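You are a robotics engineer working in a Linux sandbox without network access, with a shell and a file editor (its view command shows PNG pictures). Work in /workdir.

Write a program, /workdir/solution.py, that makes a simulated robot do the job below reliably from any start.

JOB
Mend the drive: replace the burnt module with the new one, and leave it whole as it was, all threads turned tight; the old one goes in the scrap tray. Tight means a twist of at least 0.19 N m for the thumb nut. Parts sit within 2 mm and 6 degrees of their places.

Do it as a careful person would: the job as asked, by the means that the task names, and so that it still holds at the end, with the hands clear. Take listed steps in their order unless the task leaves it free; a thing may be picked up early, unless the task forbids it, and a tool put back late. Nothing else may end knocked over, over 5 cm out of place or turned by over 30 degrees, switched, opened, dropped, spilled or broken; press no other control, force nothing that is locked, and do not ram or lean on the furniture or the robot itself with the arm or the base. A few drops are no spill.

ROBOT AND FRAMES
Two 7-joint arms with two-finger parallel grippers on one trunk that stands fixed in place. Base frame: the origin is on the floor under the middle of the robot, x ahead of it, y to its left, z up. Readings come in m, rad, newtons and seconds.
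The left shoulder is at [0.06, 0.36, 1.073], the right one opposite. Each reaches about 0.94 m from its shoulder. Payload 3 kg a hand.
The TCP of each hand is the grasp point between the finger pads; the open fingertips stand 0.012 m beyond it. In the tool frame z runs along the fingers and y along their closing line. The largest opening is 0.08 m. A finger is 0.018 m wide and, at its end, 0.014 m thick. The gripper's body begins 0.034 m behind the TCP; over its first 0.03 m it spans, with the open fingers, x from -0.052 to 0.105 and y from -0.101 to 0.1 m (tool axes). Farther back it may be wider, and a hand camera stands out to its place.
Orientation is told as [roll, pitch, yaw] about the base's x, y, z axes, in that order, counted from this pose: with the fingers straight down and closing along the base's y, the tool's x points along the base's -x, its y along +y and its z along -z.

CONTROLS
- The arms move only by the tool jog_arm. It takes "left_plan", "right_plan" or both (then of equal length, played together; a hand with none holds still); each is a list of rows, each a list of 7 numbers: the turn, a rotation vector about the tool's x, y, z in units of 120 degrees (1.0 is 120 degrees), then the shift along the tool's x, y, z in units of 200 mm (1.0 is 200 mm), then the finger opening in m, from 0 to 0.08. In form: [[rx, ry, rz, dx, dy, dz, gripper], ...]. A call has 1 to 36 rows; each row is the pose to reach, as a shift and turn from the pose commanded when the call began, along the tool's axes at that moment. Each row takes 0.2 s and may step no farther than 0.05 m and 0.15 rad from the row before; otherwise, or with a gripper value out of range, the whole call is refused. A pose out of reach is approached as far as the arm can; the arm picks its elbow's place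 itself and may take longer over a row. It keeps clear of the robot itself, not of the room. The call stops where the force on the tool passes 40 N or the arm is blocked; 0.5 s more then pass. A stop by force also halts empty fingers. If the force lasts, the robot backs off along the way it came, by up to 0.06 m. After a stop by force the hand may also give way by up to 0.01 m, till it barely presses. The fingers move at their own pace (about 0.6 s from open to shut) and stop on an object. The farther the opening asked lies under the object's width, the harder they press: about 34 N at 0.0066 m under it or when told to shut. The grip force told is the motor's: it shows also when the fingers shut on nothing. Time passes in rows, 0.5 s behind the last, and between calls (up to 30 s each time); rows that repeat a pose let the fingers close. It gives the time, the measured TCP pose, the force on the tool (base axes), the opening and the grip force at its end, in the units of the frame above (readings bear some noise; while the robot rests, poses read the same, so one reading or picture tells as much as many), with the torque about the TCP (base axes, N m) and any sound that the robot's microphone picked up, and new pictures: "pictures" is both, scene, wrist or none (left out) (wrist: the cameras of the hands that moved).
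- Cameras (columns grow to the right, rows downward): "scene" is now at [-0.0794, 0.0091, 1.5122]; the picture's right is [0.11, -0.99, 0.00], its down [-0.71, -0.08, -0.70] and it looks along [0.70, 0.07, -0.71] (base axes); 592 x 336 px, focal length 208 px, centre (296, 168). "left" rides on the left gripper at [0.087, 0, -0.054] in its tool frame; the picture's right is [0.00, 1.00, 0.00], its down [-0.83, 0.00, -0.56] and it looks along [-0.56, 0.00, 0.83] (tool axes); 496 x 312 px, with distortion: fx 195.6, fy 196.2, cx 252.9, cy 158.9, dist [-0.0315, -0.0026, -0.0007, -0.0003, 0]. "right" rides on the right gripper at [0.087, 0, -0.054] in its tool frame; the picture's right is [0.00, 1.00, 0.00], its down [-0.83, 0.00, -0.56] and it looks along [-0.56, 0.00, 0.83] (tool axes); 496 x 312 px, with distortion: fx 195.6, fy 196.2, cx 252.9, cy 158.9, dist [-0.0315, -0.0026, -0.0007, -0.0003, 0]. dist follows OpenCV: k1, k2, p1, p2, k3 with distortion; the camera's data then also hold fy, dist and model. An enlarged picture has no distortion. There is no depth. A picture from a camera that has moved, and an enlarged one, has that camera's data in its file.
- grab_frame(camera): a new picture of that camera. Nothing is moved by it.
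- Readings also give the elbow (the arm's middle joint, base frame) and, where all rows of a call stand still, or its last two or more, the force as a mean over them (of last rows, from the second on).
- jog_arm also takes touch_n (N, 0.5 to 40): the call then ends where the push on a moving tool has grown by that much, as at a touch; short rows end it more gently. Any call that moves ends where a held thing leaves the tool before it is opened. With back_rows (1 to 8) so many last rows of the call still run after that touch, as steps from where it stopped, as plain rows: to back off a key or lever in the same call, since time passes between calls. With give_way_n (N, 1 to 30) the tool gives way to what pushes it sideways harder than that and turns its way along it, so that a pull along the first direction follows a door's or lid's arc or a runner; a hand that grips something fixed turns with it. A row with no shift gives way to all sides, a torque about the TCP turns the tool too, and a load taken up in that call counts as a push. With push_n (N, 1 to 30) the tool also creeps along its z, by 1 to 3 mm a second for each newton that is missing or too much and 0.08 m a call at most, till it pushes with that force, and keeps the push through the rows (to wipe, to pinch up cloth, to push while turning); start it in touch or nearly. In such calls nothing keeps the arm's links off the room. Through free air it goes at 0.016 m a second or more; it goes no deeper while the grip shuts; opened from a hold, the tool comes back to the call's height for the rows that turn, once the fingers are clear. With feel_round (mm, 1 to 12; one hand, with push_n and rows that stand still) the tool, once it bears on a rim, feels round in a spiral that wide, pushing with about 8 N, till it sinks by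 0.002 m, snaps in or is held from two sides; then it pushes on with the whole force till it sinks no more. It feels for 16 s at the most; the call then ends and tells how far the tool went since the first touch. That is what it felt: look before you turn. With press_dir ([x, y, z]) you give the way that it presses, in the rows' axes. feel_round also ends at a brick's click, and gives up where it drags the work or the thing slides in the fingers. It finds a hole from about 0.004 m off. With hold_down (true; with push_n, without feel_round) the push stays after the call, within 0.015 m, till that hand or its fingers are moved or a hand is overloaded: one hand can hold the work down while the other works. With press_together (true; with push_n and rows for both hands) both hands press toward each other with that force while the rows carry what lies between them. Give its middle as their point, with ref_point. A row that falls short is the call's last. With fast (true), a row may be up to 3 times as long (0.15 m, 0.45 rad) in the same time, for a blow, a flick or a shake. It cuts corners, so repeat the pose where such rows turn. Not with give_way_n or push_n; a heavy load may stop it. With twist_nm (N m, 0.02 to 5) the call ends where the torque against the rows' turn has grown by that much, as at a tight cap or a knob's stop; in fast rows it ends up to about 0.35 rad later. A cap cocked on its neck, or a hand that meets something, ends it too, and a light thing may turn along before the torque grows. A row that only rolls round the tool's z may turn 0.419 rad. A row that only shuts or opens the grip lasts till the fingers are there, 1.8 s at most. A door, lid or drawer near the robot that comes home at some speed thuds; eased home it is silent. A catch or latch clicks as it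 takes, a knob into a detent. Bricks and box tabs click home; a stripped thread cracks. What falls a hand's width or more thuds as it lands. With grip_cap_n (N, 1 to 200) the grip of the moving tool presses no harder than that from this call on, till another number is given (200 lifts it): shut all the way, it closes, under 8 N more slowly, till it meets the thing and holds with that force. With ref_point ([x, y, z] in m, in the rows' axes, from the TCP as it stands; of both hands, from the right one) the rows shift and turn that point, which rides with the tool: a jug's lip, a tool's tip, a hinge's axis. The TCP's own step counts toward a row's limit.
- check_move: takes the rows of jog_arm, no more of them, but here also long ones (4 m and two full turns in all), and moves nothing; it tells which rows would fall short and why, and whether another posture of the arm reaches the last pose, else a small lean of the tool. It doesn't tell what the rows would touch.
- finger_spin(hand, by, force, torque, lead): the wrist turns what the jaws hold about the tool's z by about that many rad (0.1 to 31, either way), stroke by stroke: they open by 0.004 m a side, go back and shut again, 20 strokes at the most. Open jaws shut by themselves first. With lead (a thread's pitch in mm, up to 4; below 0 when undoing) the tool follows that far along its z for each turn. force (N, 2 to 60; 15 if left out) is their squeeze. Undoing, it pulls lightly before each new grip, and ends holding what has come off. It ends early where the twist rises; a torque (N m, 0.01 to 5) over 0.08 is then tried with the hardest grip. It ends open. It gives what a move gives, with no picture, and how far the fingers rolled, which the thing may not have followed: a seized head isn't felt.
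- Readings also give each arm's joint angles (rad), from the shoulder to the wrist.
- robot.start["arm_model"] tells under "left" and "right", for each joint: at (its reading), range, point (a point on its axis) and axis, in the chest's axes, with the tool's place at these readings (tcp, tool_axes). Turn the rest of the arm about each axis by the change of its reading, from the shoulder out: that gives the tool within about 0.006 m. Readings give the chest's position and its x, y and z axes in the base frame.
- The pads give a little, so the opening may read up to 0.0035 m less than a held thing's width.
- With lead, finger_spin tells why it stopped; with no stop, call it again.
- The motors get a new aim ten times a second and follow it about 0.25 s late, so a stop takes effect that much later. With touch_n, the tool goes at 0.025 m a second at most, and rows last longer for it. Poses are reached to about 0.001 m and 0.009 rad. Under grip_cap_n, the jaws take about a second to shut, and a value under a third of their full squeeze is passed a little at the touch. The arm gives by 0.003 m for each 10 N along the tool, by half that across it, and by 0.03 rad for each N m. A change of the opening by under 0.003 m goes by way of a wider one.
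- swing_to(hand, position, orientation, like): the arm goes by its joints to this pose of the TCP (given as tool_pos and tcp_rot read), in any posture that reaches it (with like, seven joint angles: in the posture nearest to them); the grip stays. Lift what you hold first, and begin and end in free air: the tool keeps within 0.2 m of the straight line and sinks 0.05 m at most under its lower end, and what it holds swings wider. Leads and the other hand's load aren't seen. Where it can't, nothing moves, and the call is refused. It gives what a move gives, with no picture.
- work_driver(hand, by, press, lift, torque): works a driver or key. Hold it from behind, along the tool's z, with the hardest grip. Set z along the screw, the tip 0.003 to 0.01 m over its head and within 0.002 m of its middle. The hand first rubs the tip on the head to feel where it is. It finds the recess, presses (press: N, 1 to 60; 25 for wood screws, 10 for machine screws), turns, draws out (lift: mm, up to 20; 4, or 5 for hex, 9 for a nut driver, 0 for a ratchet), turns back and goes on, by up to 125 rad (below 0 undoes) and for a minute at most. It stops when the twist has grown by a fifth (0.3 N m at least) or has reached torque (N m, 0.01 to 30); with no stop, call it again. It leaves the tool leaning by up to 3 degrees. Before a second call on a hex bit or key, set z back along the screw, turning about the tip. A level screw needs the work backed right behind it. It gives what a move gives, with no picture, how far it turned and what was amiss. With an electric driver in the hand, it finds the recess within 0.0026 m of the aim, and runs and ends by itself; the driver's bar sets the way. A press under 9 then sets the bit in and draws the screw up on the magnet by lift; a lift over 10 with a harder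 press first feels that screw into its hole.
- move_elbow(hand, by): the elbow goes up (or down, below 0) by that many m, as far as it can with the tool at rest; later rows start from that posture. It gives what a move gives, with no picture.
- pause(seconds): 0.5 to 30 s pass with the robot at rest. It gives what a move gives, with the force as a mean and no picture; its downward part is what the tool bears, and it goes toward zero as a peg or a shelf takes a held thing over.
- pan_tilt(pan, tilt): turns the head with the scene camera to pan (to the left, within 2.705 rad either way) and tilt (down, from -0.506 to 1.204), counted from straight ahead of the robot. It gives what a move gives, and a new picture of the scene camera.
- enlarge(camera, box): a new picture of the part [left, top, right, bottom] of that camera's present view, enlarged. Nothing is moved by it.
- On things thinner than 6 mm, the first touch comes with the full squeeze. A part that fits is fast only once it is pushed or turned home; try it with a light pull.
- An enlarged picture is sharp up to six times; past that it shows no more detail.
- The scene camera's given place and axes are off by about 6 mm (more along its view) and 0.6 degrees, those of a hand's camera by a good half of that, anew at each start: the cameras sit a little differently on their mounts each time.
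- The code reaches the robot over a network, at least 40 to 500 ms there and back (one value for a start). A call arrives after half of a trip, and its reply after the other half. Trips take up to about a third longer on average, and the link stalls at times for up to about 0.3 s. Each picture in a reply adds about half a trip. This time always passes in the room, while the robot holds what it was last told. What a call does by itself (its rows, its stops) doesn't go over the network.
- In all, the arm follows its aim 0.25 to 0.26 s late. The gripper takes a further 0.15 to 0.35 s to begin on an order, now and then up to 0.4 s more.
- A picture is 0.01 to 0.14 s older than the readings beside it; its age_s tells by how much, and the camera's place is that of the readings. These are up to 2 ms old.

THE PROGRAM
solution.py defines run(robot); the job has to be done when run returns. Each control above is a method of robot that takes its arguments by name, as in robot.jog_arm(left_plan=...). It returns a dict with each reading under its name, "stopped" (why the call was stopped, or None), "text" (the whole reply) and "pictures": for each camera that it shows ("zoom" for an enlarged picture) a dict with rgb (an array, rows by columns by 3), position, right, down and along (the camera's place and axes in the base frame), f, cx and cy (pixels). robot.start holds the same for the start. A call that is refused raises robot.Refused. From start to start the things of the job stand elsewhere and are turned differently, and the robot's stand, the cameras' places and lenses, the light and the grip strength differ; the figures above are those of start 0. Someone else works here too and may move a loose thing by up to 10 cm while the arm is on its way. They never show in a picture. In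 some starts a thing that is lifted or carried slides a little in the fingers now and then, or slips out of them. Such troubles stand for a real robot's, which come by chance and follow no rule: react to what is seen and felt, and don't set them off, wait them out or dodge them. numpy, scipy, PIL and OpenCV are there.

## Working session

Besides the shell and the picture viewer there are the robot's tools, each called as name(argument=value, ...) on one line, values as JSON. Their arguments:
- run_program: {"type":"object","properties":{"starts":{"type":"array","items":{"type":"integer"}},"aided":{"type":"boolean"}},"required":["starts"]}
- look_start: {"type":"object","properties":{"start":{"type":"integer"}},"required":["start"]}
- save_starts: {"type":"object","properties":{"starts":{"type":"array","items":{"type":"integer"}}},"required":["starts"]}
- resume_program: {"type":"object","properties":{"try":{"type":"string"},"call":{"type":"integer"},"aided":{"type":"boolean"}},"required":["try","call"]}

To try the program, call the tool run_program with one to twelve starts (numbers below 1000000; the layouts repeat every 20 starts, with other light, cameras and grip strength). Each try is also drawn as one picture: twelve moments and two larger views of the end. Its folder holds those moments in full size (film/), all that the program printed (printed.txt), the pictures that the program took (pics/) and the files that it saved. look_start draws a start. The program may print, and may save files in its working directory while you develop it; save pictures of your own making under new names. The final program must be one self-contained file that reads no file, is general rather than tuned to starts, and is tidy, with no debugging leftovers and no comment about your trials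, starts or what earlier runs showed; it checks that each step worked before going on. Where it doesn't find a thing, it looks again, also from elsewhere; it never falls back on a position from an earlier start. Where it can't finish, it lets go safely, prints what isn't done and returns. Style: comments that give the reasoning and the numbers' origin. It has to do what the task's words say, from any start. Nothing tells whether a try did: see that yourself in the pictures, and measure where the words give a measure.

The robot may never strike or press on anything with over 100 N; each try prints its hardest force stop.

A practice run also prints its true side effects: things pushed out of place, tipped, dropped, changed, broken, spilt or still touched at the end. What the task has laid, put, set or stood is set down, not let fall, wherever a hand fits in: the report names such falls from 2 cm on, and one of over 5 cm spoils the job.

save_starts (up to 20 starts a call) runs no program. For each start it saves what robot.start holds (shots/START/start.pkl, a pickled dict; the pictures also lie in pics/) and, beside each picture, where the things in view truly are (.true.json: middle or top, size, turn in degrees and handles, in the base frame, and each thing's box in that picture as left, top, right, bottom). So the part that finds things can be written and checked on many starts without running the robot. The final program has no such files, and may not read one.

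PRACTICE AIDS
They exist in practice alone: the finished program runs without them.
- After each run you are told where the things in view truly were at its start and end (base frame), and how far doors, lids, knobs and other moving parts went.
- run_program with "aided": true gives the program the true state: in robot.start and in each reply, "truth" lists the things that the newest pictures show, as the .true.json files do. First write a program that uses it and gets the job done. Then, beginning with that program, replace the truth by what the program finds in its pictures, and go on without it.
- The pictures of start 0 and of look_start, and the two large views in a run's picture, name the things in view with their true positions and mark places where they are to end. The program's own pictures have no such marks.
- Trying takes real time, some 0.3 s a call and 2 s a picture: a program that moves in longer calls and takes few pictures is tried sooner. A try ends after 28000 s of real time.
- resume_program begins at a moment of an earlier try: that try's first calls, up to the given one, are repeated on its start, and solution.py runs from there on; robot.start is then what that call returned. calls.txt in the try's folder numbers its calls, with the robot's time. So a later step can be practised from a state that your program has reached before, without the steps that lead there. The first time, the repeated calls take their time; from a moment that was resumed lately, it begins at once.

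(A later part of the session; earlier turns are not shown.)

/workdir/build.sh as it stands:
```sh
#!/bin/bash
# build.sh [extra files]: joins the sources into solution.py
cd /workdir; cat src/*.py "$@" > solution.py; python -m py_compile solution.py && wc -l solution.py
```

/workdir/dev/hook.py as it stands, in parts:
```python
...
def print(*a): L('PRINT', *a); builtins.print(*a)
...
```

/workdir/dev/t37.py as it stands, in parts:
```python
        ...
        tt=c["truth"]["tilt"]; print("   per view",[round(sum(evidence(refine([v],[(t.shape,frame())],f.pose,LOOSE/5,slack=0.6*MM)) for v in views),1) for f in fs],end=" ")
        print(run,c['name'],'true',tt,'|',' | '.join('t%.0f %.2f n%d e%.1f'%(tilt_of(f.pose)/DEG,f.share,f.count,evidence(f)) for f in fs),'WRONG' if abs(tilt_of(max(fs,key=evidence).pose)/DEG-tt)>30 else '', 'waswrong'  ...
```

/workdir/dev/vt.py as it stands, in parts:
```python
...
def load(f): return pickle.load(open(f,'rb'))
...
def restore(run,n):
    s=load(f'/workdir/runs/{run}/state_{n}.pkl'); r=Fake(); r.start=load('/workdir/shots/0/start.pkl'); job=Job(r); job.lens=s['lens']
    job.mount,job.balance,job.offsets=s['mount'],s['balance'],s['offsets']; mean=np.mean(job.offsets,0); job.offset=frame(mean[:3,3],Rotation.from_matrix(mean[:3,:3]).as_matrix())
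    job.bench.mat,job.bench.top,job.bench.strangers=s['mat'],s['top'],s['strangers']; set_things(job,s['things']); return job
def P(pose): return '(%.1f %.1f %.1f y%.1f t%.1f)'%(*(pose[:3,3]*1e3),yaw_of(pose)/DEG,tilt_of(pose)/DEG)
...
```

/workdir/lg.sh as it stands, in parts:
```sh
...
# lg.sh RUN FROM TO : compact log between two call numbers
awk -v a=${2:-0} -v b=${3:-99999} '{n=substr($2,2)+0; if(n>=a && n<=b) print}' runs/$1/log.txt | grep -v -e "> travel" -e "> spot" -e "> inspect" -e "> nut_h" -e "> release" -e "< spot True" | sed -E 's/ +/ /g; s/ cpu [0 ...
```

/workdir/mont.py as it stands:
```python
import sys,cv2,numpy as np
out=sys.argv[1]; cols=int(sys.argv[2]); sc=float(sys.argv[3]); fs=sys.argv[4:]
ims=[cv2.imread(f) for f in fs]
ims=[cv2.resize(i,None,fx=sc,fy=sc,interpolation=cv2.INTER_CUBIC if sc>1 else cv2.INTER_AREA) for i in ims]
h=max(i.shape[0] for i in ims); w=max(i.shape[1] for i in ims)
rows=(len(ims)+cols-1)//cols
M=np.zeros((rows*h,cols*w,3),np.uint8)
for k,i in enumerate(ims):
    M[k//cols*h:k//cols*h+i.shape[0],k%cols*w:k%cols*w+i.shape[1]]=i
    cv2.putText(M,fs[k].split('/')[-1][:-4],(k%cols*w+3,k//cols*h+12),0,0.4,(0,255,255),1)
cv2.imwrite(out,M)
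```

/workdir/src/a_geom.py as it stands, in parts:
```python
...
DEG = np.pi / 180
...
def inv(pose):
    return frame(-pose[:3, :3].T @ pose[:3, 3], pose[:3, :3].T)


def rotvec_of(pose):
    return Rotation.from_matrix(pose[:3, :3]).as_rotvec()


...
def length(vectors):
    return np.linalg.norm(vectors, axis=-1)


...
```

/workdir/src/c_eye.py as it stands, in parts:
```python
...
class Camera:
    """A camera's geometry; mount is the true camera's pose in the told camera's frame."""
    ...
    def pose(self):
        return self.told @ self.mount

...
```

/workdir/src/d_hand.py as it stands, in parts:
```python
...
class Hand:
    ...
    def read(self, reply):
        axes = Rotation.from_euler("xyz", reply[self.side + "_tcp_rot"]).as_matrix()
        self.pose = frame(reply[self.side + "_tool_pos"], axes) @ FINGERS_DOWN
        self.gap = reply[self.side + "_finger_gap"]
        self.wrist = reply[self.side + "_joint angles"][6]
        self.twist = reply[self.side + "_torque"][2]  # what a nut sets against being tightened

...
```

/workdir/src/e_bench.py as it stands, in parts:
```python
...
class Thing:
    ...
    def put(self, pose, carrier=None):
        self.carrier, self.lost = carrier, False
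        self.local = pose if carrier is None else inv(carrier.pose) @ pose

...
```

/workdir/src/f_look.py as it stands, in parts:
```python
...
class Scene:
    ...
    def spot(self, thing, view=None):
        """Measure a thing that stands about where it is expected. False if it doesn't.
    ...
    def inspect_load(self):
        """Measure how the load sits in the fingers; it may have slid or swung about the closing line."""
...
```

View /workdir/runs/047_start302/film.png

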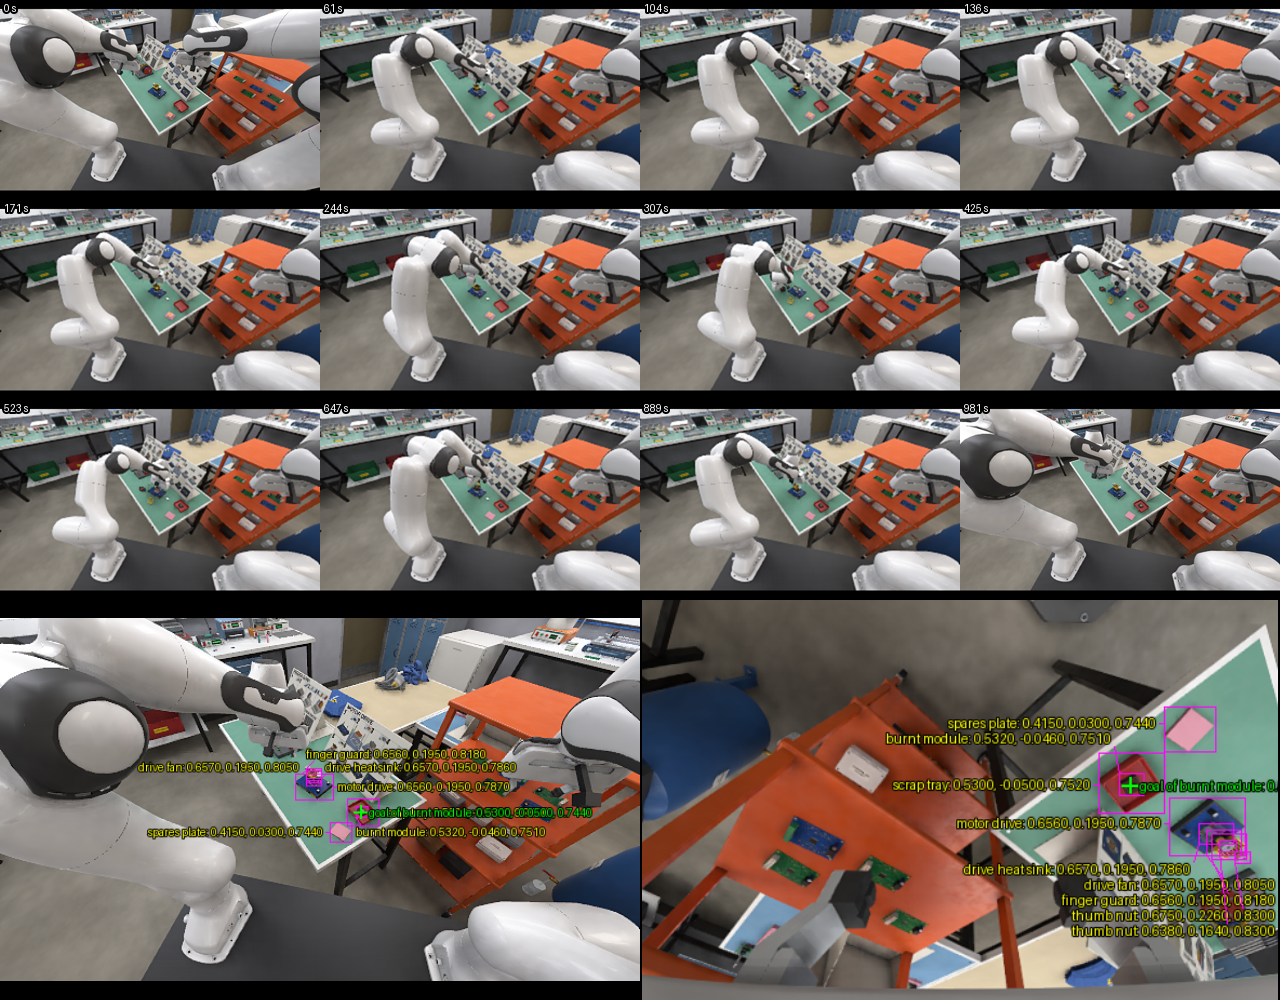

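```bash
cd /workdir; cp solution.py old/solution_047.py; cp -r src old/c13a; ./build.sh dev/hook.py
```

```text
1996 solution.py
```

run_program(starts=[302,305], aided=true)

```text
start 302: the program ran to its end; ended at 890 s after 416 calls; force stops 0; side effects: none; picture: runs/048_start302/film.png
truly, at the start (base frame, m): motor drive middle [0.66, 0.194, 0.787], turned -119.0 degrees; new module middle [0.415, 0.03, 0.755], turned -27.0 degrees; drive heat sink middle [0.66, 0.193, 0.786], turned -119.0 degrees; drive fan middle [0.66, 0.193, 0.805], turned -119.0 degrees; finger guard middle [0.66, 0.194, 0.818], turned -119.0 degrees; thumb nut middle [0.677, 0.225, 0.83], turned -119.0 degrees; thumb nut middle [0.643, 0.162, 0.83], turned -119.0 degrees; scrap tray top [0.53, -0.049, 0.744], turned -135.0 degrees; scrap tray middle [0.53, -0.049, 0.752], turned -135.0 degrees; motor drive leaflet middle [0.814, -0.012, 0.873], turned -136.0 degrees; spares plate middle [0.415, 0.03, 0.744], turned -117.0 degrees; placer nozzle middle [0.868, 0.442, 0.769], turned -135.0 degrees
truly, at the end (base frame, m): motor drive middle [0.658, 0.194, 0.787], turned -117.0 degrees; new module middle [0.658, 0.194, 0.767], turned -117.0 degrees; drive heat sink middle [0.659, 0.194, 0.786], turned -117.0 degrees; drive fan middle [0.658, 0.194, 0.805], turned -117.0 degrees; finger guard middle [0.658, 0.194, 0.818], turned -117.0 degrees; thumb nut middle [0.674, 0.226, 0.83], turned 97.0 degrees; thumb nut middle [0.642, 0.162, 0.83], turned -124.0 degrees; burnt module middle [0.531, -0.051, 0.751], turned -136.0 degrees; scrap tray top [0.53, -0.05, 0.744], turned -135.0 degrees; spares plate middle [0.415, 0.03, 0.744], turned -117.0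 degrees; scrap tray middle [0.53, -0.05, 0.752], turned -135.0 degrees
The drive is mended, both nuts are tight and the burnt module lies in the scrap tray.

start 305: the program ran to its end; ended at 998 s after 488 calls; force stops 0; side effects: none; picture: runs/048_start305/film.png
truly, at the start (base frame, m): motor drive middle [0.745, 0.137, 0.787], turned -90.0 degrees; new module middle [0.505, -0.022, 0.755], turned -41.0 degrees; drive heat sink middle [0.745, 0.137, 0.786], turned -90.0 degrees; drive fan middle [0.745, 0.137, 0.805], turned -90.0 degrees; finger guard middle [0.745, 0.137, 0.818], turned -90.0 degrees; thumb nut middle [0.745, 0.173, 0.83], turned -90.0 degrees; thumb nut middle [0.745, 0.101, 0.83], turned -90.0 degrees; scrap tray top [0.601, -0.12, 0.744], turned -135.0 degrees; scrap tray middle [0.601, -0.12, 0.752], turned -135.0 degrees; spares plate middle [0.505, -0.022, 0.744], turned -131.0 degrees; motor drive leaflet middle [0.874, -0.086, 0.873], turned -134.0 degrees
truly, at the end (base frame, m): motor drive middle [0.738, 0.136, 0.787], turned -92.0 degrees; drive heat sink middle [0.738, 0.136, 0.786], turned -92.0 degrees; drive fan middle [0.738, 0.136, 0.805], turned -92.0 degrees; finger guard middle [0.738, 0.136, 0.818], turned -92.0 degrees; thumb nut middle [0.739, 0.172, 0.83], turned 5.0 degrees; thumb nut middle [0.737, 0.1, 0.83], turned -41.0 degrees; burnt module middle [0.601, -0.121, 0.751], turned -150.0 degrees; scrap tray top [0.601, -0.12, 0.744], turned -135.0 degrees; spares plate middle [0.505, -0.022, 0.744], turned -131.0 degrees
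Trying again, as the heat sink slipped out of the fingers.
Trying again, as the burnt module slipped out of the fingers.
Trying again, as there is no room for the fingers round the burnt module.
The drive is mended, both nuts are tight and the burnt module lies in the scrap tray.
```

```bash
cd /workdir; grep -n "> fit" runs/048_start302/log.txt; awk '/> fit new module/{f=1} /> fit heat sink/{f=0} f' runs/048_start302/log.txt | grep -v -e "> travel" -e "> spot" -e "> inspect" | sed -E 's/ +/ /g; s/ cpu [0-9.]+//' | cut -c1-200 | tail -n 45
```

```text
297: 371.6 #149 > fit new module
346: 408.0 #172 > fit heat sink
397: 449.1 #199 > fit fan
444: 483.8 #222 > fit finger guard
 371.6 #149 > fit new module
 371.6 #149 > pick new module
 375.6 #150 jog n12 rz1.25 d [136.4 -27.5 2. ] g80.0 -> [417.8 26.6 810.6] j7 -1.09 gap 80.0 F [-0.7, 0.4, 0.7] Tz 0.02 
 375.6 #151 match m053_151_new_module 0.80 n198 e8.4 (415.4 30.6 748.0 y-26.8 t0.0) ERR [0.4 0.6 0. ] y0.2 tilt 0
 375.6 #151 < spot True (415.4 30.6 748.0 y-26.8 t0.0) ERR [0.4 0.6 0. ] y0.2 tilt 0
 375.6 #151 > take new module
 378.6 #152 jog n4 rz-0.01 d [20.1 -4.3 19.3] g54.0 -> [422.8 46.9 792.2] j7 -1.51 gap 53.8 F [-0.2, 0.4, 0.2] Tz -0.01 
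 379.9 #153 jog n2 rz-0.00 d [ 3. 0.7 10.8] g54.0 -> [423.4 45.8 780.9] j7 -1.50 gap 53.8 F [0.4, 0.3, 0.8] Tz -0.02 
 381.6 #154 jog n4 rz-0.00 d [ 4.7 -0.3 13.9] g54.0 {'touch_n': 10} -> [422.6 47.2 766.2] j7 -1.50 gap 53.8 F [0.5, 0.3, 0.5] Tz -0.03 
 382.6 #155 jog n1 rz0.00 d [-0.4 1. 0. ] g54.0 -> [423.7 46.3 766.2] j7 -1.50 gap 53.8 F [0.2, -0.9, 1.0] Tz -0.01 
 384.5 #156 jog n1 rz0.00 d [0. 0. 0.] g0.0 -> [423.7 46.2 766.2] j7 -1.50 gap 39.0 F [-0.2, 0.3, -0.1] Tz 0.0 
 384.5 #156 > lift
 386.1 #157 jog n4 rz0.00 d [ -5. -0.1 -16.3] g0.0 {'touch_n': 8} -> [423.1 45.6 783.1] j7 -1.50 gap 39.0 F [1.1, 0.6, -0.7] Tz 0.02 
 386.1 #158 match m054_158_new_module 0.75 n161 e7.0 (414.7 28.9 765.1 y-26.9 t0.2) ERR [ 0.7 -0.1 0.1] y0.1 tilt 0
 386.1 #158 < held True new module tool off grip [ 1.4 0.1 -0. ] [ 0.2 -0.3 -0.3] ERR [ 0.7 -0.1 0.1] y0.1 tilt 0
 391.8 #159 jog n20 rz1.51 d [223.6 223.2 -82.7] g0.0 -> [729.3 157.3 797.4] j7 -3.06 gap 39.0 F [0.1, -1.8, 0.3] Tz -0.01 
 391.8 #160 match m055_160_new_module 0.76 n161 e7.2 (713.3 166.7 778.0 y-117.1 t0.6) ERR [ 0.2 0.8 -0. ] y-0.1 tilt 0
 391.8 #160 < held True new module tool off grip [1.2 0.2 0.1] [ 0.3 -0.5 -0.3] ERR [ 0.2 0.8 -0. ] y-0.1 tilt 0
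 394.2 #161 jog n4 rz0.01 d [-48.4 -0.1 20. ] g0.0 -> [682.5 181.5 791.8] j7 -3.02 gap 39.0 F [-0.1, 0.4, 0.6] Tz -0.02 
 394.2 #161 > line_up
 394.2 #162 match m056_162_new_module 0.76 n139 e6.6 (665.5 190.7 773.8 y-117.6 t0.2) ERR [-0.5 0.8 -0.2] y0.4 tilt 0
 394.2 #162 < held True new module tool off grip [ 2.2 0.2 -0.5] [ 0.3 -0.5 -0.3] ERR [-0.5 0.8 -0.2] y0.4 tilt 0
 394.2 #163 match m057_163_drive 0.45 n602 e6.2 (659.5 194.5 740.5 y-117.4 t0.0) ERR [0.5 0.5 0.5] y-0.4 tilt 0
 394.2 #163 < spot True (659.5 194.5 740.0 y-117.4 t0.0) ERR [0.5 0.5 0. ] y-0.4 tilt 0
 397.0 #164 jog n1 rz-0.00 d [-5.1 -0.6 7.6] g0.0 -> [677.1 185.1 786.6] j7 -3.01 gap 39.0 F [0.6, -1.0, -0.5] Tz 0.02 
 398.0 #165 jog n1 rz-0.00 d [0.8 0. 2.4] g0.0 -> [677.4 185.3 783.2] j7 -3.01 gap 39.0 F [0.6, -0.5, -0.1] Tz 0.03 
 399.0 #166 jog n1 rz-0.00 d [-0.4 0.3 -0.8] g0.0 -> [677.1 185.4 784.2] j7 -3.00 gap 39.0 F [0.4, -0.2, -0.2] Tz -0.03 
 400.9 #167 jog n5 rz0.01 d [2. 0.3 5.8] g0.0 {'touch_n': 10} -> [675.9 185.5 778.2] j7 -3.01 gap 39.0 F [-2.1, -1.0, 0.6] Tz 0.07 
 402.6 #168 jog n3 rz-0.00 d [ 1.7 -0.2 1.1] g0.0 {'touch_n': 6} -> [676. 185.5 778.1] j7 -3.00 gap 39.0 F [-1.0, 0.2, -0.2] Tz 0.03 STOP stopped in row 3 (left hand): the force on the tool changed by
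 402.6 #168 > release drive
 404.4 #169 jog n1 rz0.00 d [0. 0. 0.] g50.0 -> [676. 185.6 778.1] j7 -3.00 gap 49.8 F [-0.1, 0.5, 0.0] Tz 0.01 
 406.0 #170 jog n4 rz-0.00 d [ 2.6 0. -32.2] g50.0 -> [687. 180.2 807.1] j7 -3.02 gap 49.8 F [0.4, -0.5, 0.2] Tz -0.03 
 406.0 #170 > check_seated new module
 408.0 #171 jog n6 rz0.00 d [-52.1 -0.5 -63.1] g80.0 -> [659.3 194.9 884.5] j7 -3.00 gap 79.9 F [-0.7, -0.3, 0.4] Tz 0.01 
 408.0 #172 match m058_172_drive 0.60 n1156 e13.6 (659.5 194.0 740.0 y-117.3 t0.0) ERR [ 0.5 -0. 0. ] y-0.3 tilt 0
 408.0 #172 < spot True (659.4 194.0 740.0 y-117.3 t0.0) ERR [0.4 0. 0. ] y-0.3 tilt 0
 408.0 #172 match m059_172_new_module 0.76 n197 e7.9 (660.0 193.8 760.0 y-117.6 t0.0) ERR [ 1. -0.2 0. ] y0.4 tilt 0
 408.0 #172 < spot True (660.0 193.8 760.0 y-117.6 t0.0) ERR [ 1. -0.2 0. ] y0.4 tilt 0
```

```bash
cd /workdir; ls runs/047_start302/pics | grep png | tr '\n' ' '
```

```text
000_left.png 000_right.png 000_scene.png 004_left.png 005_left.png 007_left.png 010_zoom.png 012_zoom.png 015_zoom.png 018_zoom.png 058_zoom.png 060_zoom.png 068_zoom.png 102_zoom.png 104_zoom.png 111_zoom.png 123_zoom.png 125_zoom.png 130_zoom.png 138_zoom.png 140_zoom.png 146_zoom.png 154_zoom.png 156_zoom.png 161_zoom.png 174_zoom.png 177_zoom.png 178_zoom.png 184_zoom.png 186_zoom.png 195_zoom.png 197_zoom.png 199_zoom.png 200_zoom.png 207_zoom.png 208_zoom.png 213_zoom.png 214_zoom.png 219_zoom.png 220_zoom.png 228_zoom.png 229_zoom.png 238_zoom.png 239_zoom.png 248_zoom.png 253_zoom.png 265_zoom.png 267_zoom.png 269_zoom.png 270_zoom.png 277_zoom.png 278_zoom.png 286_zoom.png 287_zoom.png 294_zoom.png 295_zoom.png 305_zoom.png 306_zoom.png 313_zoom.png 314_zoom.png 326_zoom.png 329_zoom.png 337_zoom.png 339_zoom.png 340_zoom.png 350_zoom.png 352_zoom.png 361_zoom.png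 364_zoom.png 365_zoom.png 375_zoom.png 377_zoom.png 385_zoom.png 388_zoom.png 389_zoom.png 399_zoom.png 401_zoom.png 410_zoom.png 412_zoom.png 414_zoom.png 417_zoom.png 418_zoom.png 424_zoom.png 430_zoom.png 435_zoom.png 440_zoom.png 445_zoom.png 449_zoom.png 454_zoom.png 459_zoom.png 461_zoom.png 474_zoom.png 476_zoom.png 477_zoom.png 484_zoom.png 490_zoom.png 495_zoom.png 499_zoom.png 504_zoom.png 510_zoom.png 514_zoom.png 518_zoom.png 540_zoom.png 565_zoom.png 567_zoom.png 
```

```bash
cd /workdir; P=runs/047_start302/pics; python mont.py v/a.png 3 1 $P/199_zoom.png $P/200_zoom.png $P/208_zoom.png $P/214_zoom.png $P/220_zoom.png $P/239_zoom.png $P/269_zoom.png $P/270_zoom.png $P/278_zoom.png $P/295_zoom.png $P/306_zoom.png $P/314_zoom.png; cat $P/200_zoom.json; ls dev
```

```text
{"position": [0.7724, 0.1367, 0.8175], "right": [-0.4672, -0.8841, 0.0005], "down": [-0.5535, 0.2929, 0.7797], "along": [-0.6895, 0.364, -0.6262], "f": 238.5, "cx": 260.5, "cy": 110.1, "age_s": 0.1}dims.json
dims2.json
e1.py
e10.py
e11.py
e12.py
e13.py
e14.py
e15.py
e16.py
e17.py
e18.py
e19.py
e2.py
e20.py
e3.py
e4.py
e5.py
e6.py
e7.py
e8.py
e9.py
hook.py
inject.py
inject2.py
lastyaw.py
lib0.py
mounts.pkl
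ortho.py
t1.py
t10.py
t2.py
t20.py
t21.py
t22.py
t23.py
t24.py
t25.py
t3.py
t30.py
t31.py
t32.py
t33.py
t34.py
t35.py
t36.py
t37.py
t38.py
t39.py
t4.py
t40.py
t41.py
t42.py
t43.py
t5.py
t6.py
t7.py
t8.py
t9.py
vt.py
x1.py
x2.py
x_a.py
x_elbow.py
x_end.py
x_feel.py
x_t8.py
x_tw.py
x_tw2.py
x_tw3.py
x_tw4.py
x_tw5.py
x_tw6.py
x_tw7.py
```

View /workdir/v/a.png

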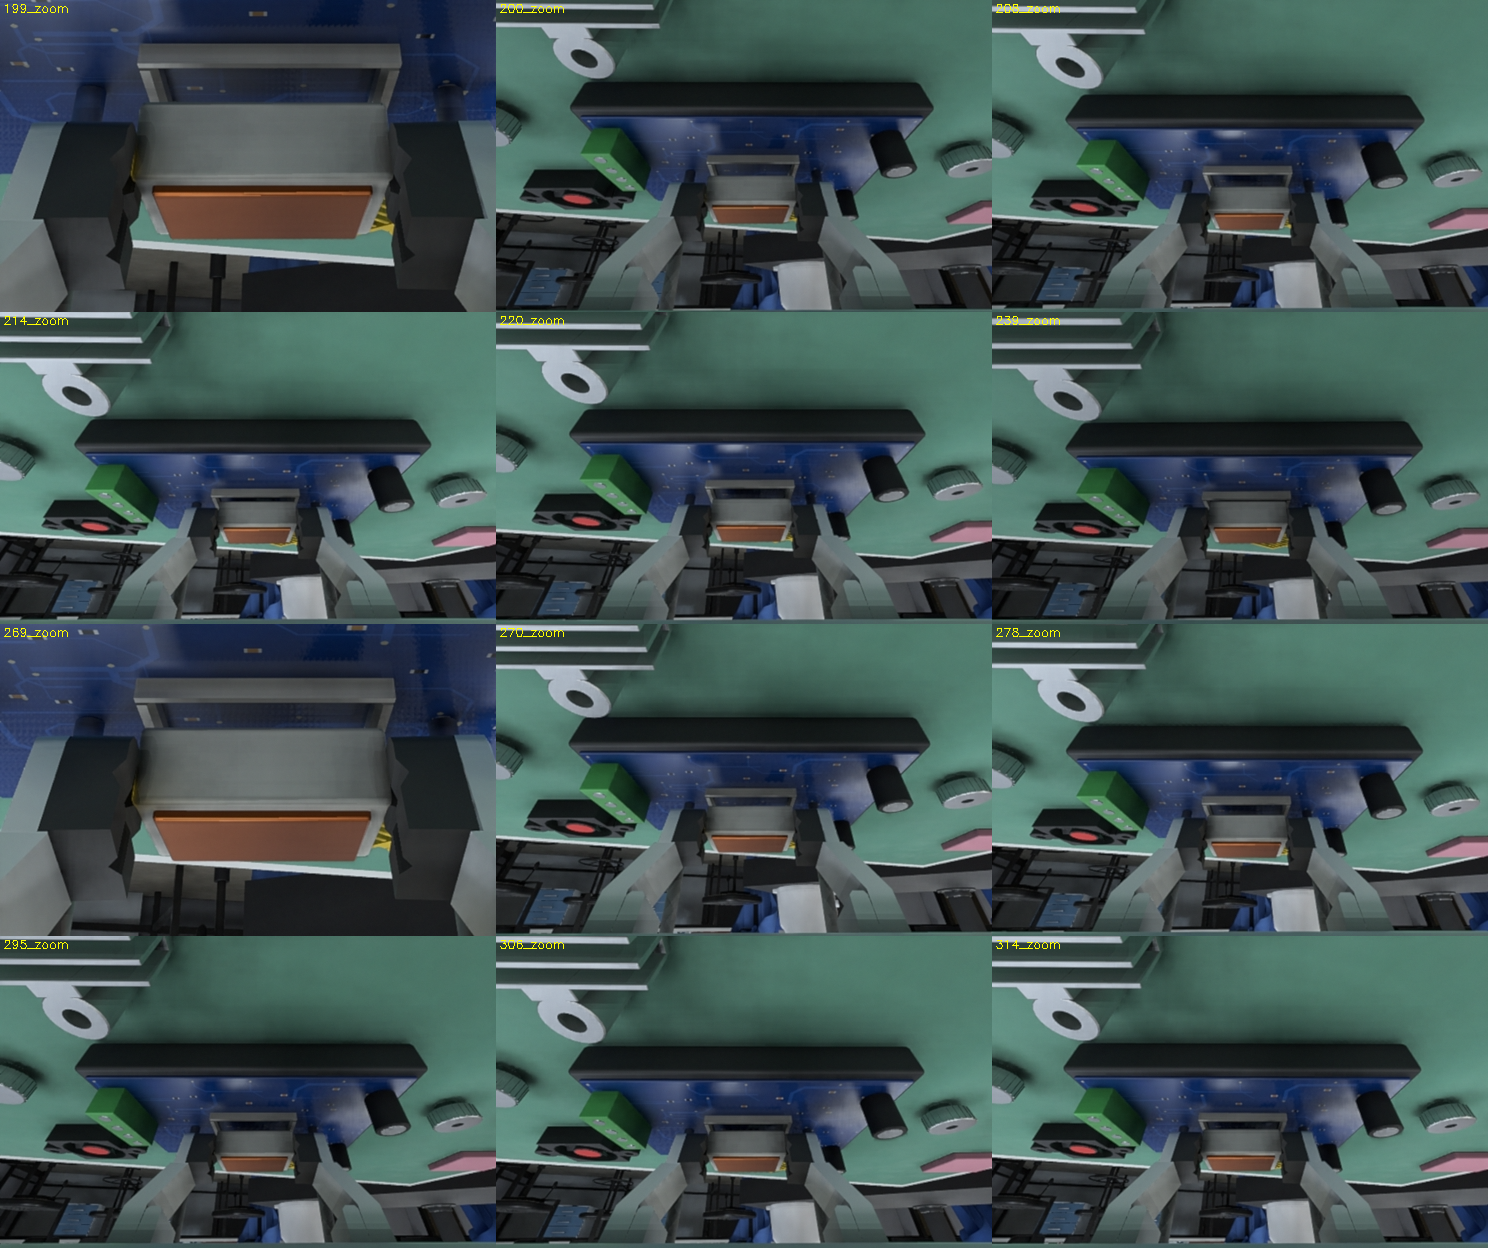

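```bash
cd /workdir; cat dev/lib0.py; cat dev/t43.py; ls runs/048_start302/*.pkl
```

```text
import numpy as np, cv2, pickle, json, time
from scipy.spatial.transform import Rotation as Rot
R0=np.diag([-1.,1.,-1.])
def rot_of(rpy): return Rot.from_euler('xyz',rpy).as_matrix()@R0
def down(yaw): return rot_of([0,0,yaw])
class Arm:
    def __init__(s,robot,side):
        s.robot=robot; s.side=side; s.last=robot.start
        s.p=np.array(robot.start[side+'_tool_pos']); s.R=rot_of(robot.start[side+'_tcp_rot']); s.g=min(0.08,robot.start[side+'_finger_gap'])
    def meas(s,r=None):
        r=r or s.last
        return np.array(r[s.side+'_tool_pos']),rot_of(r[s.side+'_tcp_rot'])
    def rows(s,p,R,g,step=0.04,astep=0.13,hold=0):
        d=s.R.T@(np.asarray(p)-s.p); rv=Rot.from_matrix(s.R.T@R).as_rotvec()
        n=max(1,int(np.ceil(max(np.linalg.norm(d)/step,np.linalg.norm(rv)/astep))))
        rows=[list(rv*k/n/np.radians(120))+list(d*k/n/0.2)+[g] for k in range(1,n+1)]
        return rows+[rows[-1]]*hold
    def go(s,p=None,R=None,g=None,step=0.04,astep=0.13,hold=0,**kw):
        p=s.p if p is None else np.asarray(p,float); R=s.R if R is None else R; g=s.g if g is None else g
        rows=s.rows(p,R,g,step,astep,hold)
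        if len(rows)>36:
            rv=Rot.from_matrix(s.R.T@R).as_rotvec()
            s.go((s.p+p)/2,s.R@Rot.from_rotvec(rv/2).as_matrix(),g,step,astep)
            return s.go(p,R,g,step,astep,hold,**kw)
        r=s.robot.jog_arm(**{s.side+'_plan':[[float(x) for x in q] for q in rows]},**kw)
        s.last=r; s.g=g
        if r['stopped']:
            print('STOPPED',r['stopped']); s.p,s.R=s.meas()
        else: s.p,s.R=p,R
        return r
    def sync(s,r):
        s.last=r; s.p,s.R=s.meas(); return r
    def show(s,tag=''):
        r=s.last; k=s.side
        print(tag,'t',r['time_s'],'cmd',np.round(s.p,4),'pos',r[k+'_tool_pos'],'rot',r[k+'_tcp_rot'],'F',r[k+'_ft_force'],'T',r[k+'_torque'],'gap',r[k+'_finger_gap'],r[k+'_gripper_force'],'stop',r['stopped'])
def save(name,pic,extra=None):
    cv2.imwrite(name+'.png',np.ascontiguousarray(pic['rgb'][:,:,::-1]))
    pickle.dump(dict(pic,extra=extra),open(name+'.pkl','wb'))
def thing(r,name,i=0):
    T=r['truth']
    if isinstance(T,dict): T=T['things']
    return [t for t in T if t['name']==name and 'centre' in t][i]
def proj(pic,P):
    q=np.asarray(P,float)-pic['position']; x=(q@pic['right'])/(q@pic['along']); y=(q@pic['down'])/(q@pic['along'])
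    if 'dist' in pic:
        k1,k2,p1,p2,k3=pic['dist']; r2=x*x+y*y; k=1+k1*r2+k2*r2*r2
        x,y=x*k+2*p1*x*y+p2*(r2+2*x*x),y*k+p1*(r2+2*y*y)+2*p2*x*y
    return np.array([pic['cx']+pic['f']*x,pic['cy']+pic.get('fy',pic['f'])*y])
CAM_P=np.array([0.087,0,-0.054]); CAM_R=np.array([[0,1,0],[-0.8275,0,-0.5616],[-0.5616,0,0.8275]])
def zoom(arm,P,mag,name):
    p,R=arm.meas()
    pic=dict(position=p+R@CAM_P,right=R@CAM_R[0],down=R@CAM_R[1],along=R@CAM_R[2],f=195.6,cx=252.9,cy=158.9)
    u,v=proj(pic,P); w,h=248/mag,156/mag
    u=np.clip(u,w,496-w); v=np.clip(v,h,312-h)
    r=arm.robot.enlarge(camera=arm.side,box=[int(round(u-w)),int(round(v-h)),int(round(u+w)),int(round(v+h))])
    save(name,r['pictures']['zoom'],dict(p=p,R=R,truth=r.get('truth')))
    return r
def short(r):
    return '\n'.join(l for l in r['text'].split('\n') if not l.startswith(('right_','chest','head','left_elbow')))
def tr(r,names=('motor drive','new module','drive heat sink','drive fan','finger guard','thumb nut','burnt module')):
    for t in r['truth']:
        if t['name'] in names and 'centre' in t: print('   ',t['name'],t['centre'],t['yaw'],t['tilt'],t['foot_top_z'])
import builtins
_log=open('log.txt','w')
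def print(*a): builtins.print(*a,file=_log,flush=True)
def raw(arm,rows,**kw):
    rr=[[float(x) for x in (*(np.array(q[:3])/np.radians(120)),*(np.array(q[3:6])/0.2),q[6])] for q in rows]
    r=arm.robot.jog_arm(**{arm.side+'_plan':rr},**kw); arm.last=r; q=rows[-1]; arm.g=q[6]
    if r['stopped']: arm.p,arm.R=arm.meas()
    else:
        arm.p=arm.p+arm.R@np.array(q[3:6]); arm.R=arm.R@Rot.from_rotvec(q[:3]).as_matrix()
    return r
def roll_rows(a0,a1,z0,z1,g,step=0.41):
    n=int(np.ceil(abs(a1-a0)/step))
    return [[0,0,a0+(a1-a0)*k/n,0,0,z0+(z1-z0)*k/n,g] for k in range(1,n+1)]
def show2(arm,tag=''):
    r=arm.last;k=arm.side
    print(tag,'t',r['time_s'],'err',np.round((np.array(r[k+'_tool_pos'])-arm.p)*1e3,1),'z',r[k+'_tool_pos'][2],'rot',r[k+'_tcp_rot'],'F',r.get(k+'_mean force',r[k+'_ft_force']),'T',r[k+'_torque'],'gap',r[k+'_finger_gap'],r[k+'_gripper_force'],'q',r[k+'_joint angles'],r['stopped'],[l for l in r['text'].split('\n') if 'sound' in l or 'hear' in l])
def yaw_of(R): return np.arctan2(-R[1,0],-R[0,0])
def fine(L,p,R,n=2):
    L.go(p,R,step=0.01,hold=1)
    for k in range(n):
        pm,Rm=L.meas(); e=p-pm
        if np.abs(e).max()<0.0005: break
        L.go(L.p+e)
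def lean(yaw,t): return down(yaw)@Rot.from_rotvec([0,-np.radians(t),0]).as_matrix()
def txt(r): print('      TEXT',[l for l in r['text'].split('\n') if not l.startswith(('right_','left_','left joints','chest','head','time'))])
Z=np.array([0,0,1.])
def flat(p): return np.array([p[0],p[1],0.])
exec(open('/workdir/dev/vt.py').read())
from collections import defaultdict
V={'level':LEVEL,'z.5':np.array([0,0,0.03,2*MM,2*MM,.5*MM])}
S=defaultdict(list)
for run in sorted(sum((glob.glob('/workdir/runs/%s_*'%r) for r in sys.argv[1:]),[])):
    run=run.split('/')[-1]; n=defaultdict(int)
    for c in cases(run):
        if c['thing']!=0 or not c['truth'] or len(c['views'])!=1 or c['fit'][0]<0.3 or int(c['name'].split('_')[1])<14: continue
        held=[i for i,t in enumerate(c['things']) if t[0]=='hand']; kind=str(held)+('high' if c['hand'][2,3]>0.92 else '')
        n[kind]+=1
        if n[kind]>2: continue
        job,views,t=case_job(run,c)
        tr=standing((*c['truth']['centre'][:2],0.74),c['truth']['yaw']*DEG); row=[]
        if apart(tr,c['fit'][2])[0]>2.5*MM: continue
        views[0].others=job.bodies(but=[t])
        for k,fr in V.items():
            f=refine(views,[(t.shape,frame())],c['fit'][2],fr,slack=1.0*MM); e=(f.pose-tr)[:3,3]*1e3
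            row+=[np.hypot(*e[:2]),e[2],f.share]
        S[kind].append(row)
for k,A in sorted(S.items()):
    A=np.array(A); print(k,len(A),'level rms %.2f share %.2f | z rms %.2f z %.2f+-%.2f share %.2f'%(np.sqrt((A[:,0]**2).mean()),A[:,2].mean(),np.sqrt((A[:,3]**2).mean()),A[:,4].mean(),A[:,4].std(),A[:,5].mean()))
runs/048_start302/cases.pkl
runs/048_start302/state_112.pkl
runs/048_start302/state_12.pkl
runs/048_start302/state_129.pkl
runs/048_start302/state_149.pkl
runs/048_start302/state_172.pkl
runs/048_start302/state_199.pkl
runs/048_start302/state_222.pkl
runs/048_start302/state_260.pkl
runs/048_start302/state_314.pkl
runs/048_start302/state_366.pkl
runs/048_start302/state_48.pkl
runs/048_start302/state_82.pkl
runs/048_start302/state_97.pkl
```

```bash
cd /workdir; cat dev/vt.py
```

```text
import pickle,numpy as np,cv2,glob,time,sys,json
exec(''.join(open(f).read() for f in sorted(glob.glob('/workdir/src/*.py'))))
def load(f): return pickle.load(open(f,'rb'))
def tpose(T,name,i=0):
    t=[t for t in T if t['name']==name and 'centre' in t][i]
    return standing((t['centre'][0],t['centre'][1],t['foot_top_z'][0]),np.radians(t['yaw']))
def draw(view,bodies,sc=2):
    im=cv2.resize(np.uint8(np.clip(view.rgb*255,0,255))[:,:,::-1],None,fx=sc,fy=sc,interpolation=cv2.INTER_CUBIC)
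    P,T,_=view.edges(bodies)
    if len(P)<2: return im
    o,f=view.nearest_edges(P,view.normals(P,T),0.3*MM)
    for (u,v),w in zip((view.project(P)+0.5)*sc-0.5,f):
        cv2.circle(im,(int(u*16),int(v*16)),14 if sc>1 else 8,(0,255,0) if w>0.4 else (255,0,255),-1,cv2.LINE_AA,4)
    return im
def sheet(ims,cols,out='/workdir/v/a.png'):
    h=max(i.shape[0] for i in ims); w=max(i.shape[1] for i in ims)
    ims=[cv2.copyMakeBorder(i,0,h-i.shape[0],0,w-i.shape[1],0) for i in ims]
    ims=ims+[ims[0]*0]*(-len(ims)%cols)
    cv2.imwrite(out,np.vstack([np.hstack(ims[i:i+cols]) for i in range(0,len(ims),cols)]))
def whole():
    return [(drive_shape(),frame()),(module_shape(),frame((0,0,.020))),(sink_shape(),frame((0,0,.034))),(fan_shape(),frame((0,0,.058))),(guard_shape(),frame((0,0,.073))),(nut_shape(),frame((.036,0,.083))),(nut_shape(),frame((-.036,0,.083)))]
class Fake: pass
def pic(run,n):
    calls=[int(l.split()[0]) for l in open(f'/workdir/runs/{run}/calls.txt') if 'enlarge' in l or 'grab_frame' in l]
    fs=[f for f in sorted(glob.glob(f'/workdir/runs/{run}/pics/*.json'),key=lambda f:int(f.split('/')[-1].split('_')[0])) if '/000_' not in f]
    f=fs[calls.index(n)-len(calls)]; p=json.load(open(f)); p['rgb']=cv2.imread(f[:-4]+'png')[:,:,::-1]; return p
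def things_of(job): return [job.drive,job.tray,job.plate,*job.parts]
def set_things(job,L):
    for t,(c,local,lost) in zip(things_of(job),L): t.carrier,t.local,t.lost=None if c is None else job.hand if c=='hand' else things_of(job)[c],local,lost
def restore(run,n):
    s=load(f'/workdir/runs/{run}/state_{n}.pkl'); r=Fake(); r.start=load('/workdir/shots/0/start.pkl'); job=Job(r); job.lens=s['lens']
    job.mount,job.balance,job.offsets=s['mount'],s['balance'],s['offsets']; mean=np.mean(job.offsets,0); job.offset=frame(mean[:3,3],Rotation.from_matrix(mean[:3,:3]).as_matrix())
    job.bench.mat,job.bench.top,job.bench.strangers=s['mat'],s['top'],s['strangers']; set_things(job,s['things']); return job
def P(pose): return '(%.1f %.1f %.1f y%.1f t%.1f)'%(*(pose[:3,3]*1e3),yaw_of(pose)/DEG,tilt_of(pose)/DEG)
def cases(run):
    fh=open(f'/workdir/runs/{run}/cases.pkl','rb')
    while True:
        try: yield pickle.load(fh)
        except EOFError: return
def case_job(run,c):
    r=Fake(); r.start=load('/workdir/shots/0/start.pkl'); job=Job(r); set_things(job,c['things']); job.hand.pose=c['hand']; job.balance=c['balance']
    views=[]
    for call,meta,mount,nh,hp,sol in c['views']:
        p=pic(run,call); v=View(dict(meta,rgb=p['rgb']),mount,c['balance'])
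        if nh:
            s=Shape(); s.solids=sol; v.hand=[(s,hp)]
            if nh>1: v.hand.append((job.held.shape,job.held.pose))
        views.append(v)
    return job,views,things_of(job)[c['thing']]
```

```bash
cd /workdir; cat > dev/t44.py <<'E'
exec(open('/workdir/dev/vt.py').read())
run='047_start302'
job=restore('048_start302',149)
def P_(n):
    f=f'/workdir/runs/{run}/pics/{n:03d}_zoom.json'; p=json.load(open(f)); p['rgb']=cv2.imread(f[:-4]+'png')[:,:,::-1]; return p
class R:
    def enlarge(s,**k): return {'pictures':{'zoom':P_(s.n)}}
job.robot=r=R()
def setpose(n):
    r.n=n; job.hand.pose=Camera(P_(n),job.mount).told@inv(job.offset)
job.hand.gap=0.08
print('drive',P(job.drive.pose))
for n in (156,161,174):
    setpose(n); print(n,P(job.hand.pose))
setpose(174); print(job.spot(job.drive),P(job.drive.pose))
job.hand.gap=0.039
setpose(195); job.new.put(job.hand.pose@inv(job.new.grips[0]),job.hand)
_m=job.match
def m(*a,**k):
    f=_m(*a,**k); print('      match',a[1].name,'%.2f n%d'%(f.share,f.count),P(f.pose)); return f
job.match=m
for a,b in ((195,None),(197,None),(199,200),(207,208),(213,214),(219,220),(228,229),(238,239),(265,None),(267,None),(269,270),(277,278),(286,287),(294,295),(305,306),(313,314)):
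    setpose(a); ok=job.inspect_load(); d=min((inv(g)@inv(job.new.local) for g in job.new.grips),key=lambda d:length(rotvec_of(d)))
    print(a,ok,np.round(d[:3,3]*1e3,1),np.round(rotvec_of(d)/DEG,1))
    if b:
        setpose(b); print(b,job.spot(job.drive),P(job.drive.pose),' module in drive',P(inv(job.drive.pose)@job.new.pose))
E
python dev/t44.py
```

```text
drive (659.6 194.2 740.0 y-117.5 t0.0)
156 (789.2 179.5 777.6 y-28.1 t179.7)
161 (661.7 195.5 881.9 y-28.1 t179.9)
174 (594.4 231.8 795.0 y-27.8 t163.2)
False (659.6 194.2 740.0 y-117.5 t0.0)
      match new module 0.72 n159 (414.3 29.4 765.5 y153.3 t0.4)
195 True [ 1.1  0.1 -0.6] [ 0.   0.  -0.2]
      match new module 0.75 n162 (714.6 167.5 776.2 y62.0 t0.1)
197 True [ 1.4  0.2 -0.8] [-0.   0.2 -0.2]
      match new module 0.76 n157 (668.3 192.0 773.1 y62.0 t0.3)
199 True [ 1.8  0.2 -0.9] [-0.1 -0.2 -0.2]
      match drive 0.48 n615 (661.2 194.5 740.5 y-118.1 t0.0)
200 True (661.2 194.5 740.0 y-118.1 t0.0)  module in drive (-1.2 7.4 33.0 y-179.9 t0.3)
      match new module 0.78 n158 (660.4 194.1 770.3 y62.0 t0.5)
207 True [ 1.9  0.2 -0.9] [-0.2 -0.1 -0.1]
      match drive 0.48 n585 (661.1 194.5 740.5 y-118.1 t0.0)
208 True (661.1 194.5 740.0 y-118.1 t0.0)  module in drive (0.7 -0.4 30.2 y-179.9 t0.4)
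      match new module 0.77 n158 (661.1 194.0 766.0 y62.0 t0.3)
213 True [ 1.7  0.2 -0.8] [-0.2 -0.2 -0.1]
      match drive 0.48 n576 (661.7 194.0 740.7 y-117.9 t0.0)
214 True (661.7 194.0 740.0 y-117.9 t0.0)  module in drive (0.4 -0.5 26.0 y179.9 t0.3)
      match new module 0.78 n159 (661.7 194.0 769.7 y62.0 t0.1)
219 True [ 1.6  0.2 -0.8] [-0.2 -0.3 -0.1]
      match drive 0.51 n587 (661.1 195.0 740.7 y-118.1 t0.0)
220 True (661.1 195.0 740.0 y-118.1 t0.0)  module in drive (0.6 1.0 29.7 y-179.9 t0.1)
      match new module 0.76 n160 (660.8 195.6 767.6 y62.0 t0.4)
228 True [ 1.5  0.2 -0.7] [-0.2 -0.2 -0.1]
      match drive 0.49 n587 (661.4 194.5 740.8 y-118.1 t0.0)
229 True (661.4 194.5 740.0 y-118.1 t0.0)  module in drive (-0.6 -1.0 27.5 y-179.9 t0.4)
      match new module 0.76 n156 (662.3 193.6 764.8 y61.6 t0.1)
238 True [ 1.6  0.2 -0.8] [-0.2 -0.2 -0.1]
      match drive 0.48 n567 (661.6 194.0 740.8 y-117.8 t0.0)
239 True (661.6 194.0 740.0 y-117.8 t0.0)  module in drive (0.0 0.9 24.8 y179.3 t0.1)
      match new module 0.74 n139 (809.0 260.8 758.2 y-163.7 t0.6)
265 True [1.4 0.  0.9] [-0.2  0.7 -0.1]
      match new module 0.75 n158 (716.3 165.4 778.2 y62.4 t0.4)
267 True [1.5 0.1 1.3] [-0.1 -0.3 -0.1]
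      match new module 0.78 n139 (668.8 190.8 771.6 y61.8 t0.3)
269 True [2.2 0.1 1. ] [-0.1 -0.3 -0.1]
      match drive 0.50 n581 (661.5 194.2 740.8 y-118.1 t0.0)
270 True (661.5 194.2 740.0 y-118.1 t0.0)  module in drive (-0.5 8.0 31.7 y180.0 t0.3)
      match new module 0.76 n159 (661.9 194.1 769.6 y62.0 t0.1)
277 True [2.1 0.2 1. ] [-0.1 -0.3 -0. ]
      match drive 0.46 n567 (661.0 194.8 740.6 y-118.0 t0.0)
278 True (661.0 194.8 740.0 y-118.0 t0.0)  module in drive (0.1 1.2 29.6 y180.0 t0.1)
      match new module 0.78 n157 (662.7 194.4 766.8 y61.5 t0.3)
286 True [1.4 0.1 1.6] [ 0.  -0.5 -0.1]
      match drive 0.48 n569 (661.7 193.8 740.9 y-117.8 t0.0)
287 True (661.7 193.8 740.0 y-117.8 t0.0)  module in drive (-1.0 0.7 26.8 y179.3 t0.3)
      match new module 0.79 n151 (660.6 194.2 768.8 y62.0 t0.2)
294 True [1.7 0.2 1.4] [-0.  -0.5  0. ]
      match drive 0.49 n599 (661.3 194.1 740.9 y-117.9 t0.0)
295 True (661.3 194.1 740.0 y-117.9 t0.0)  module in drive (0.2 -0.8 28.8 y179.9 t0.2)
      match new module 0.78 n158 (662.2 195.4 767.4 y62.2 t0.2)
305 True [1.3 0.2 1.6] [ 0.1 -0.6 -0. ]
      match drive 0.47 n575 (661.4 194.2 741.0 y-118.0 t0.0)
306 True (661.4 194.2 740.0 y-118.0 t0.0)  module in drive (-1.3 0.1 27.4 y-179.8 t0.2)
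      match new module 0.77 n156 (663.0 195.1 768.3 y61.8 t0.4)
313 True [1.2 0.2 1.6] [ 0.1 -0.5 -0. ]
      match drive 0.49 n562 (661.8 194.1 740.9 y-118.0 t0.0)
314 True (661.8 194.1 740.0 y-118.0 t0.0)  module in drive (-1.4 0.6 28.2 y179.8 t0.4)
```

```bash
cd /workdir; cat > dev/t45.py <<'E'
exec(open('/workdir/dev/t44.py').read().split("job.hand.gap=0.08")[0])
job.hand.gap=0.08
setpose(326); job.new.put(job.drive.pose@job.new.seat,job.drive); print(job.spot(job.drive),P(job.drive.pose)); print(job.spot(job.new),P(job.new.pose))
job=restore('048_start302',129); job.robot=r; job.hand.gap=0.08
setpose(177); print(P(job.hand.pose)); 
for n in (161,):
    job=restore('048_start302',112); job.robot=r; job.hand.gap=0.08
    setpose(n); print(job.spot(job.drive),P(job.drive.pose))
E
python dev/t45.py; P=runs/047_start302/pics; python mont.py v/a.png 3 1 $P/161_zoom.png $P/174_zoom.png $P/326_zoom.png; grep -n "match.*drive " runs/048_start302/log.txt | sed -E 's/ +/ /g; s/ cpu [0-9.]+//' | cut -c1-140 | head -24
```

```text
True (660.8 194.9 740.0 y-118.0 t0.0)
True (661.2 194.3 760.0 y-118.2 t0.0)
(517.1 -34.2 802.0 y-45.7 t162.6)
True (661.2 195.0 740.0 y-118.2 t0.0)
5: 9.3 #6 match m001_6_drive 0.49 n854 e8.5 (660.2 189.7 740.0 y-118.9 t0.0) ERR [ 0.2 -4.3 0. ] y0.1 tilt 0
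6: 9.3 #6 match m002_6_drive 0.21 n691 e0.1 (1027.5 396.4 740.0 y-26.1 t0.0) ERR [367.5 202.4 0. ] y92.9 tilt 0
7: 9.3 #6 match m003_6_drive 0.28 n163 e1.0 (682.4 -157.9 740.0 y110.6 t0.0) ERR [ 22.4 -351.9 0. ] y-130.4 tilt 0
8: 9.3 #6 match m004_6_drive 0.11 n422 e-1.8 (744.9 -33.0 740.0 y-135.3 t0.0) ERR [ 84.9 -227. 0. ] y-16.3 tilt 0
9: 9.3 #6 match m005_6_drive 0.51 n859 e9.1 (658.6 188.7 740.0 y-118.4 t0.0) ERR [-1.4 -5.3 0. ] y0.6 tilt 0
10: 9.3 #6 match m006_6_drive 0.21 n556 e0.1 (730.5 -120.6 740.0 y-141.6 t0.0) ERR [ 70.5 -314.6 0. ] y-22.6 tilt 0
11: 9.3 #6 match m007_6_drive 0.12 n200 e-1.2 (1107.8 427.4 740.0 y-1.7 t0.0) ERR [447.8 233.4 0. ] y117.3 tilt 0
32: 51.0 #12 match m021_12_drive 0.69 n1235 e17.2 (665.0 190.7 737.5 y-118.6 t0.8) ERR [ 4.4 -3. -2.5] y0.4 tilt 0
33: 51.0 #12 match m022_12_drive 0.71 n1215 e17.9 (657.4 190.1 737.4 y-118.5 t0.3) ERR [-2.6 -3.6 -2.6] y0.5 tilt 0
34: 51.0 #12 match m023_12_drive 0.68 n1281 e17.2 (656.6 197.8 737.3 y-118.5 t0.7) ERR [-3. 3.4 -2.7] y0.5 tilt 0
48: 58.1 #14 match m027_14_drive 0.64 n1271 e15.8 (660.3 193.9 740.0 y-118.4 t0.0) ERR [ 0.3 -0.1 0. ] y0.6 tilt 0
103: 161.9 #51 match m031_51_drive 0.58 n1232 e13.3 (659.9 193.4 740.0 y-118.3 t0.0) ERR [0.9 0.4 0. ] y-0.3 tilt 0
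154: 255.9 #84 match m035_84_drive 0.67 n1193 e16.2 (660.8 194.0 740.0 y-117.5 t0.0) ERR [0.8 0. 0. ] y-0.5 tilt 0
188: 283.5 #99 match m039_99_drive 0.61 n1103 e13.7 (660.6 193.9 740.0 y-117.5 t0.0) ERR [ 0.6 -0.1 0. ] y-0.5 tilt 0
222: 311.0 #114 match m043_114_drive 0.58 n1089 e12.4 (660.7 194.2 740.0 y-117.4 t0.0) ERR [0.7 0.2 0. ] y0.6 tilt 0
258: 342.5 #131 match m047_131_drive 0.67 n1136 e15.8 (659.6 194.2 740.0 y-117.5 t0.0) ERR [0.6 0.2 0. ] y-0.5 tilt 0
327: 394.2 #163 match m057_163_drive 0.45 n602 e6.2 (659.5 194.5 740.5 y-117.4 t0.0) ERR [0.5 0.5 0.5] y-0.4 tilt 0
341: 408.0 #172 match m058_172_drive 0.60 n1156 e13.6 (659.5 194.0 740.0 y-117.3 t0.0) ERR [ 0.5 -0. 0. ] y-0.3 tilt 0
374: 428.8 #186 match m063_186_drive 0.72 n807 e14.7 (659.4 194.1 740.0 y-117.5 t0.0) ERR [0.4 0.1 0. ] y-0.5 tilt 0
392: 449.1 #199 match m064_199_drive 0.61 n1176 e14.0 (659.7 193.9 740.0 y-117.4 t0.0) ERR [ 0.7 -0.1 0. ] y-0.4 tilt 0
422: 465.7 #210 match m069_210_drive 0.67 n841 e13.6 (659.3 193.6 740.0 y-117.4 t0.0) ERR [ 0.3 -0.4 0. ] y-0.4 tilt 0
439: 483.8 #222 match m070_222_drive 0.65 n1139 e15.1 (659.6 194.1 740.0 y-117.4 t0.0) ERR [0.6 0.1 0. ] y-0.4 tilt 0
457: 494.1 #226 match m075_226_drive 0.54 n860 e9.9 (660.6 193.5 740.0 y-117.5 t0.0) ERR [ 1.6 -0.5 0. ] y-0.5 tilt 0
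497: 571.1 #248 match m084_248_drive 0.66 n849 e13.4 (659.4 194.1 740.0 y-117.4 t0.0) ERR [0.4 0.1 0. ] y-0.4 tilt 0
```

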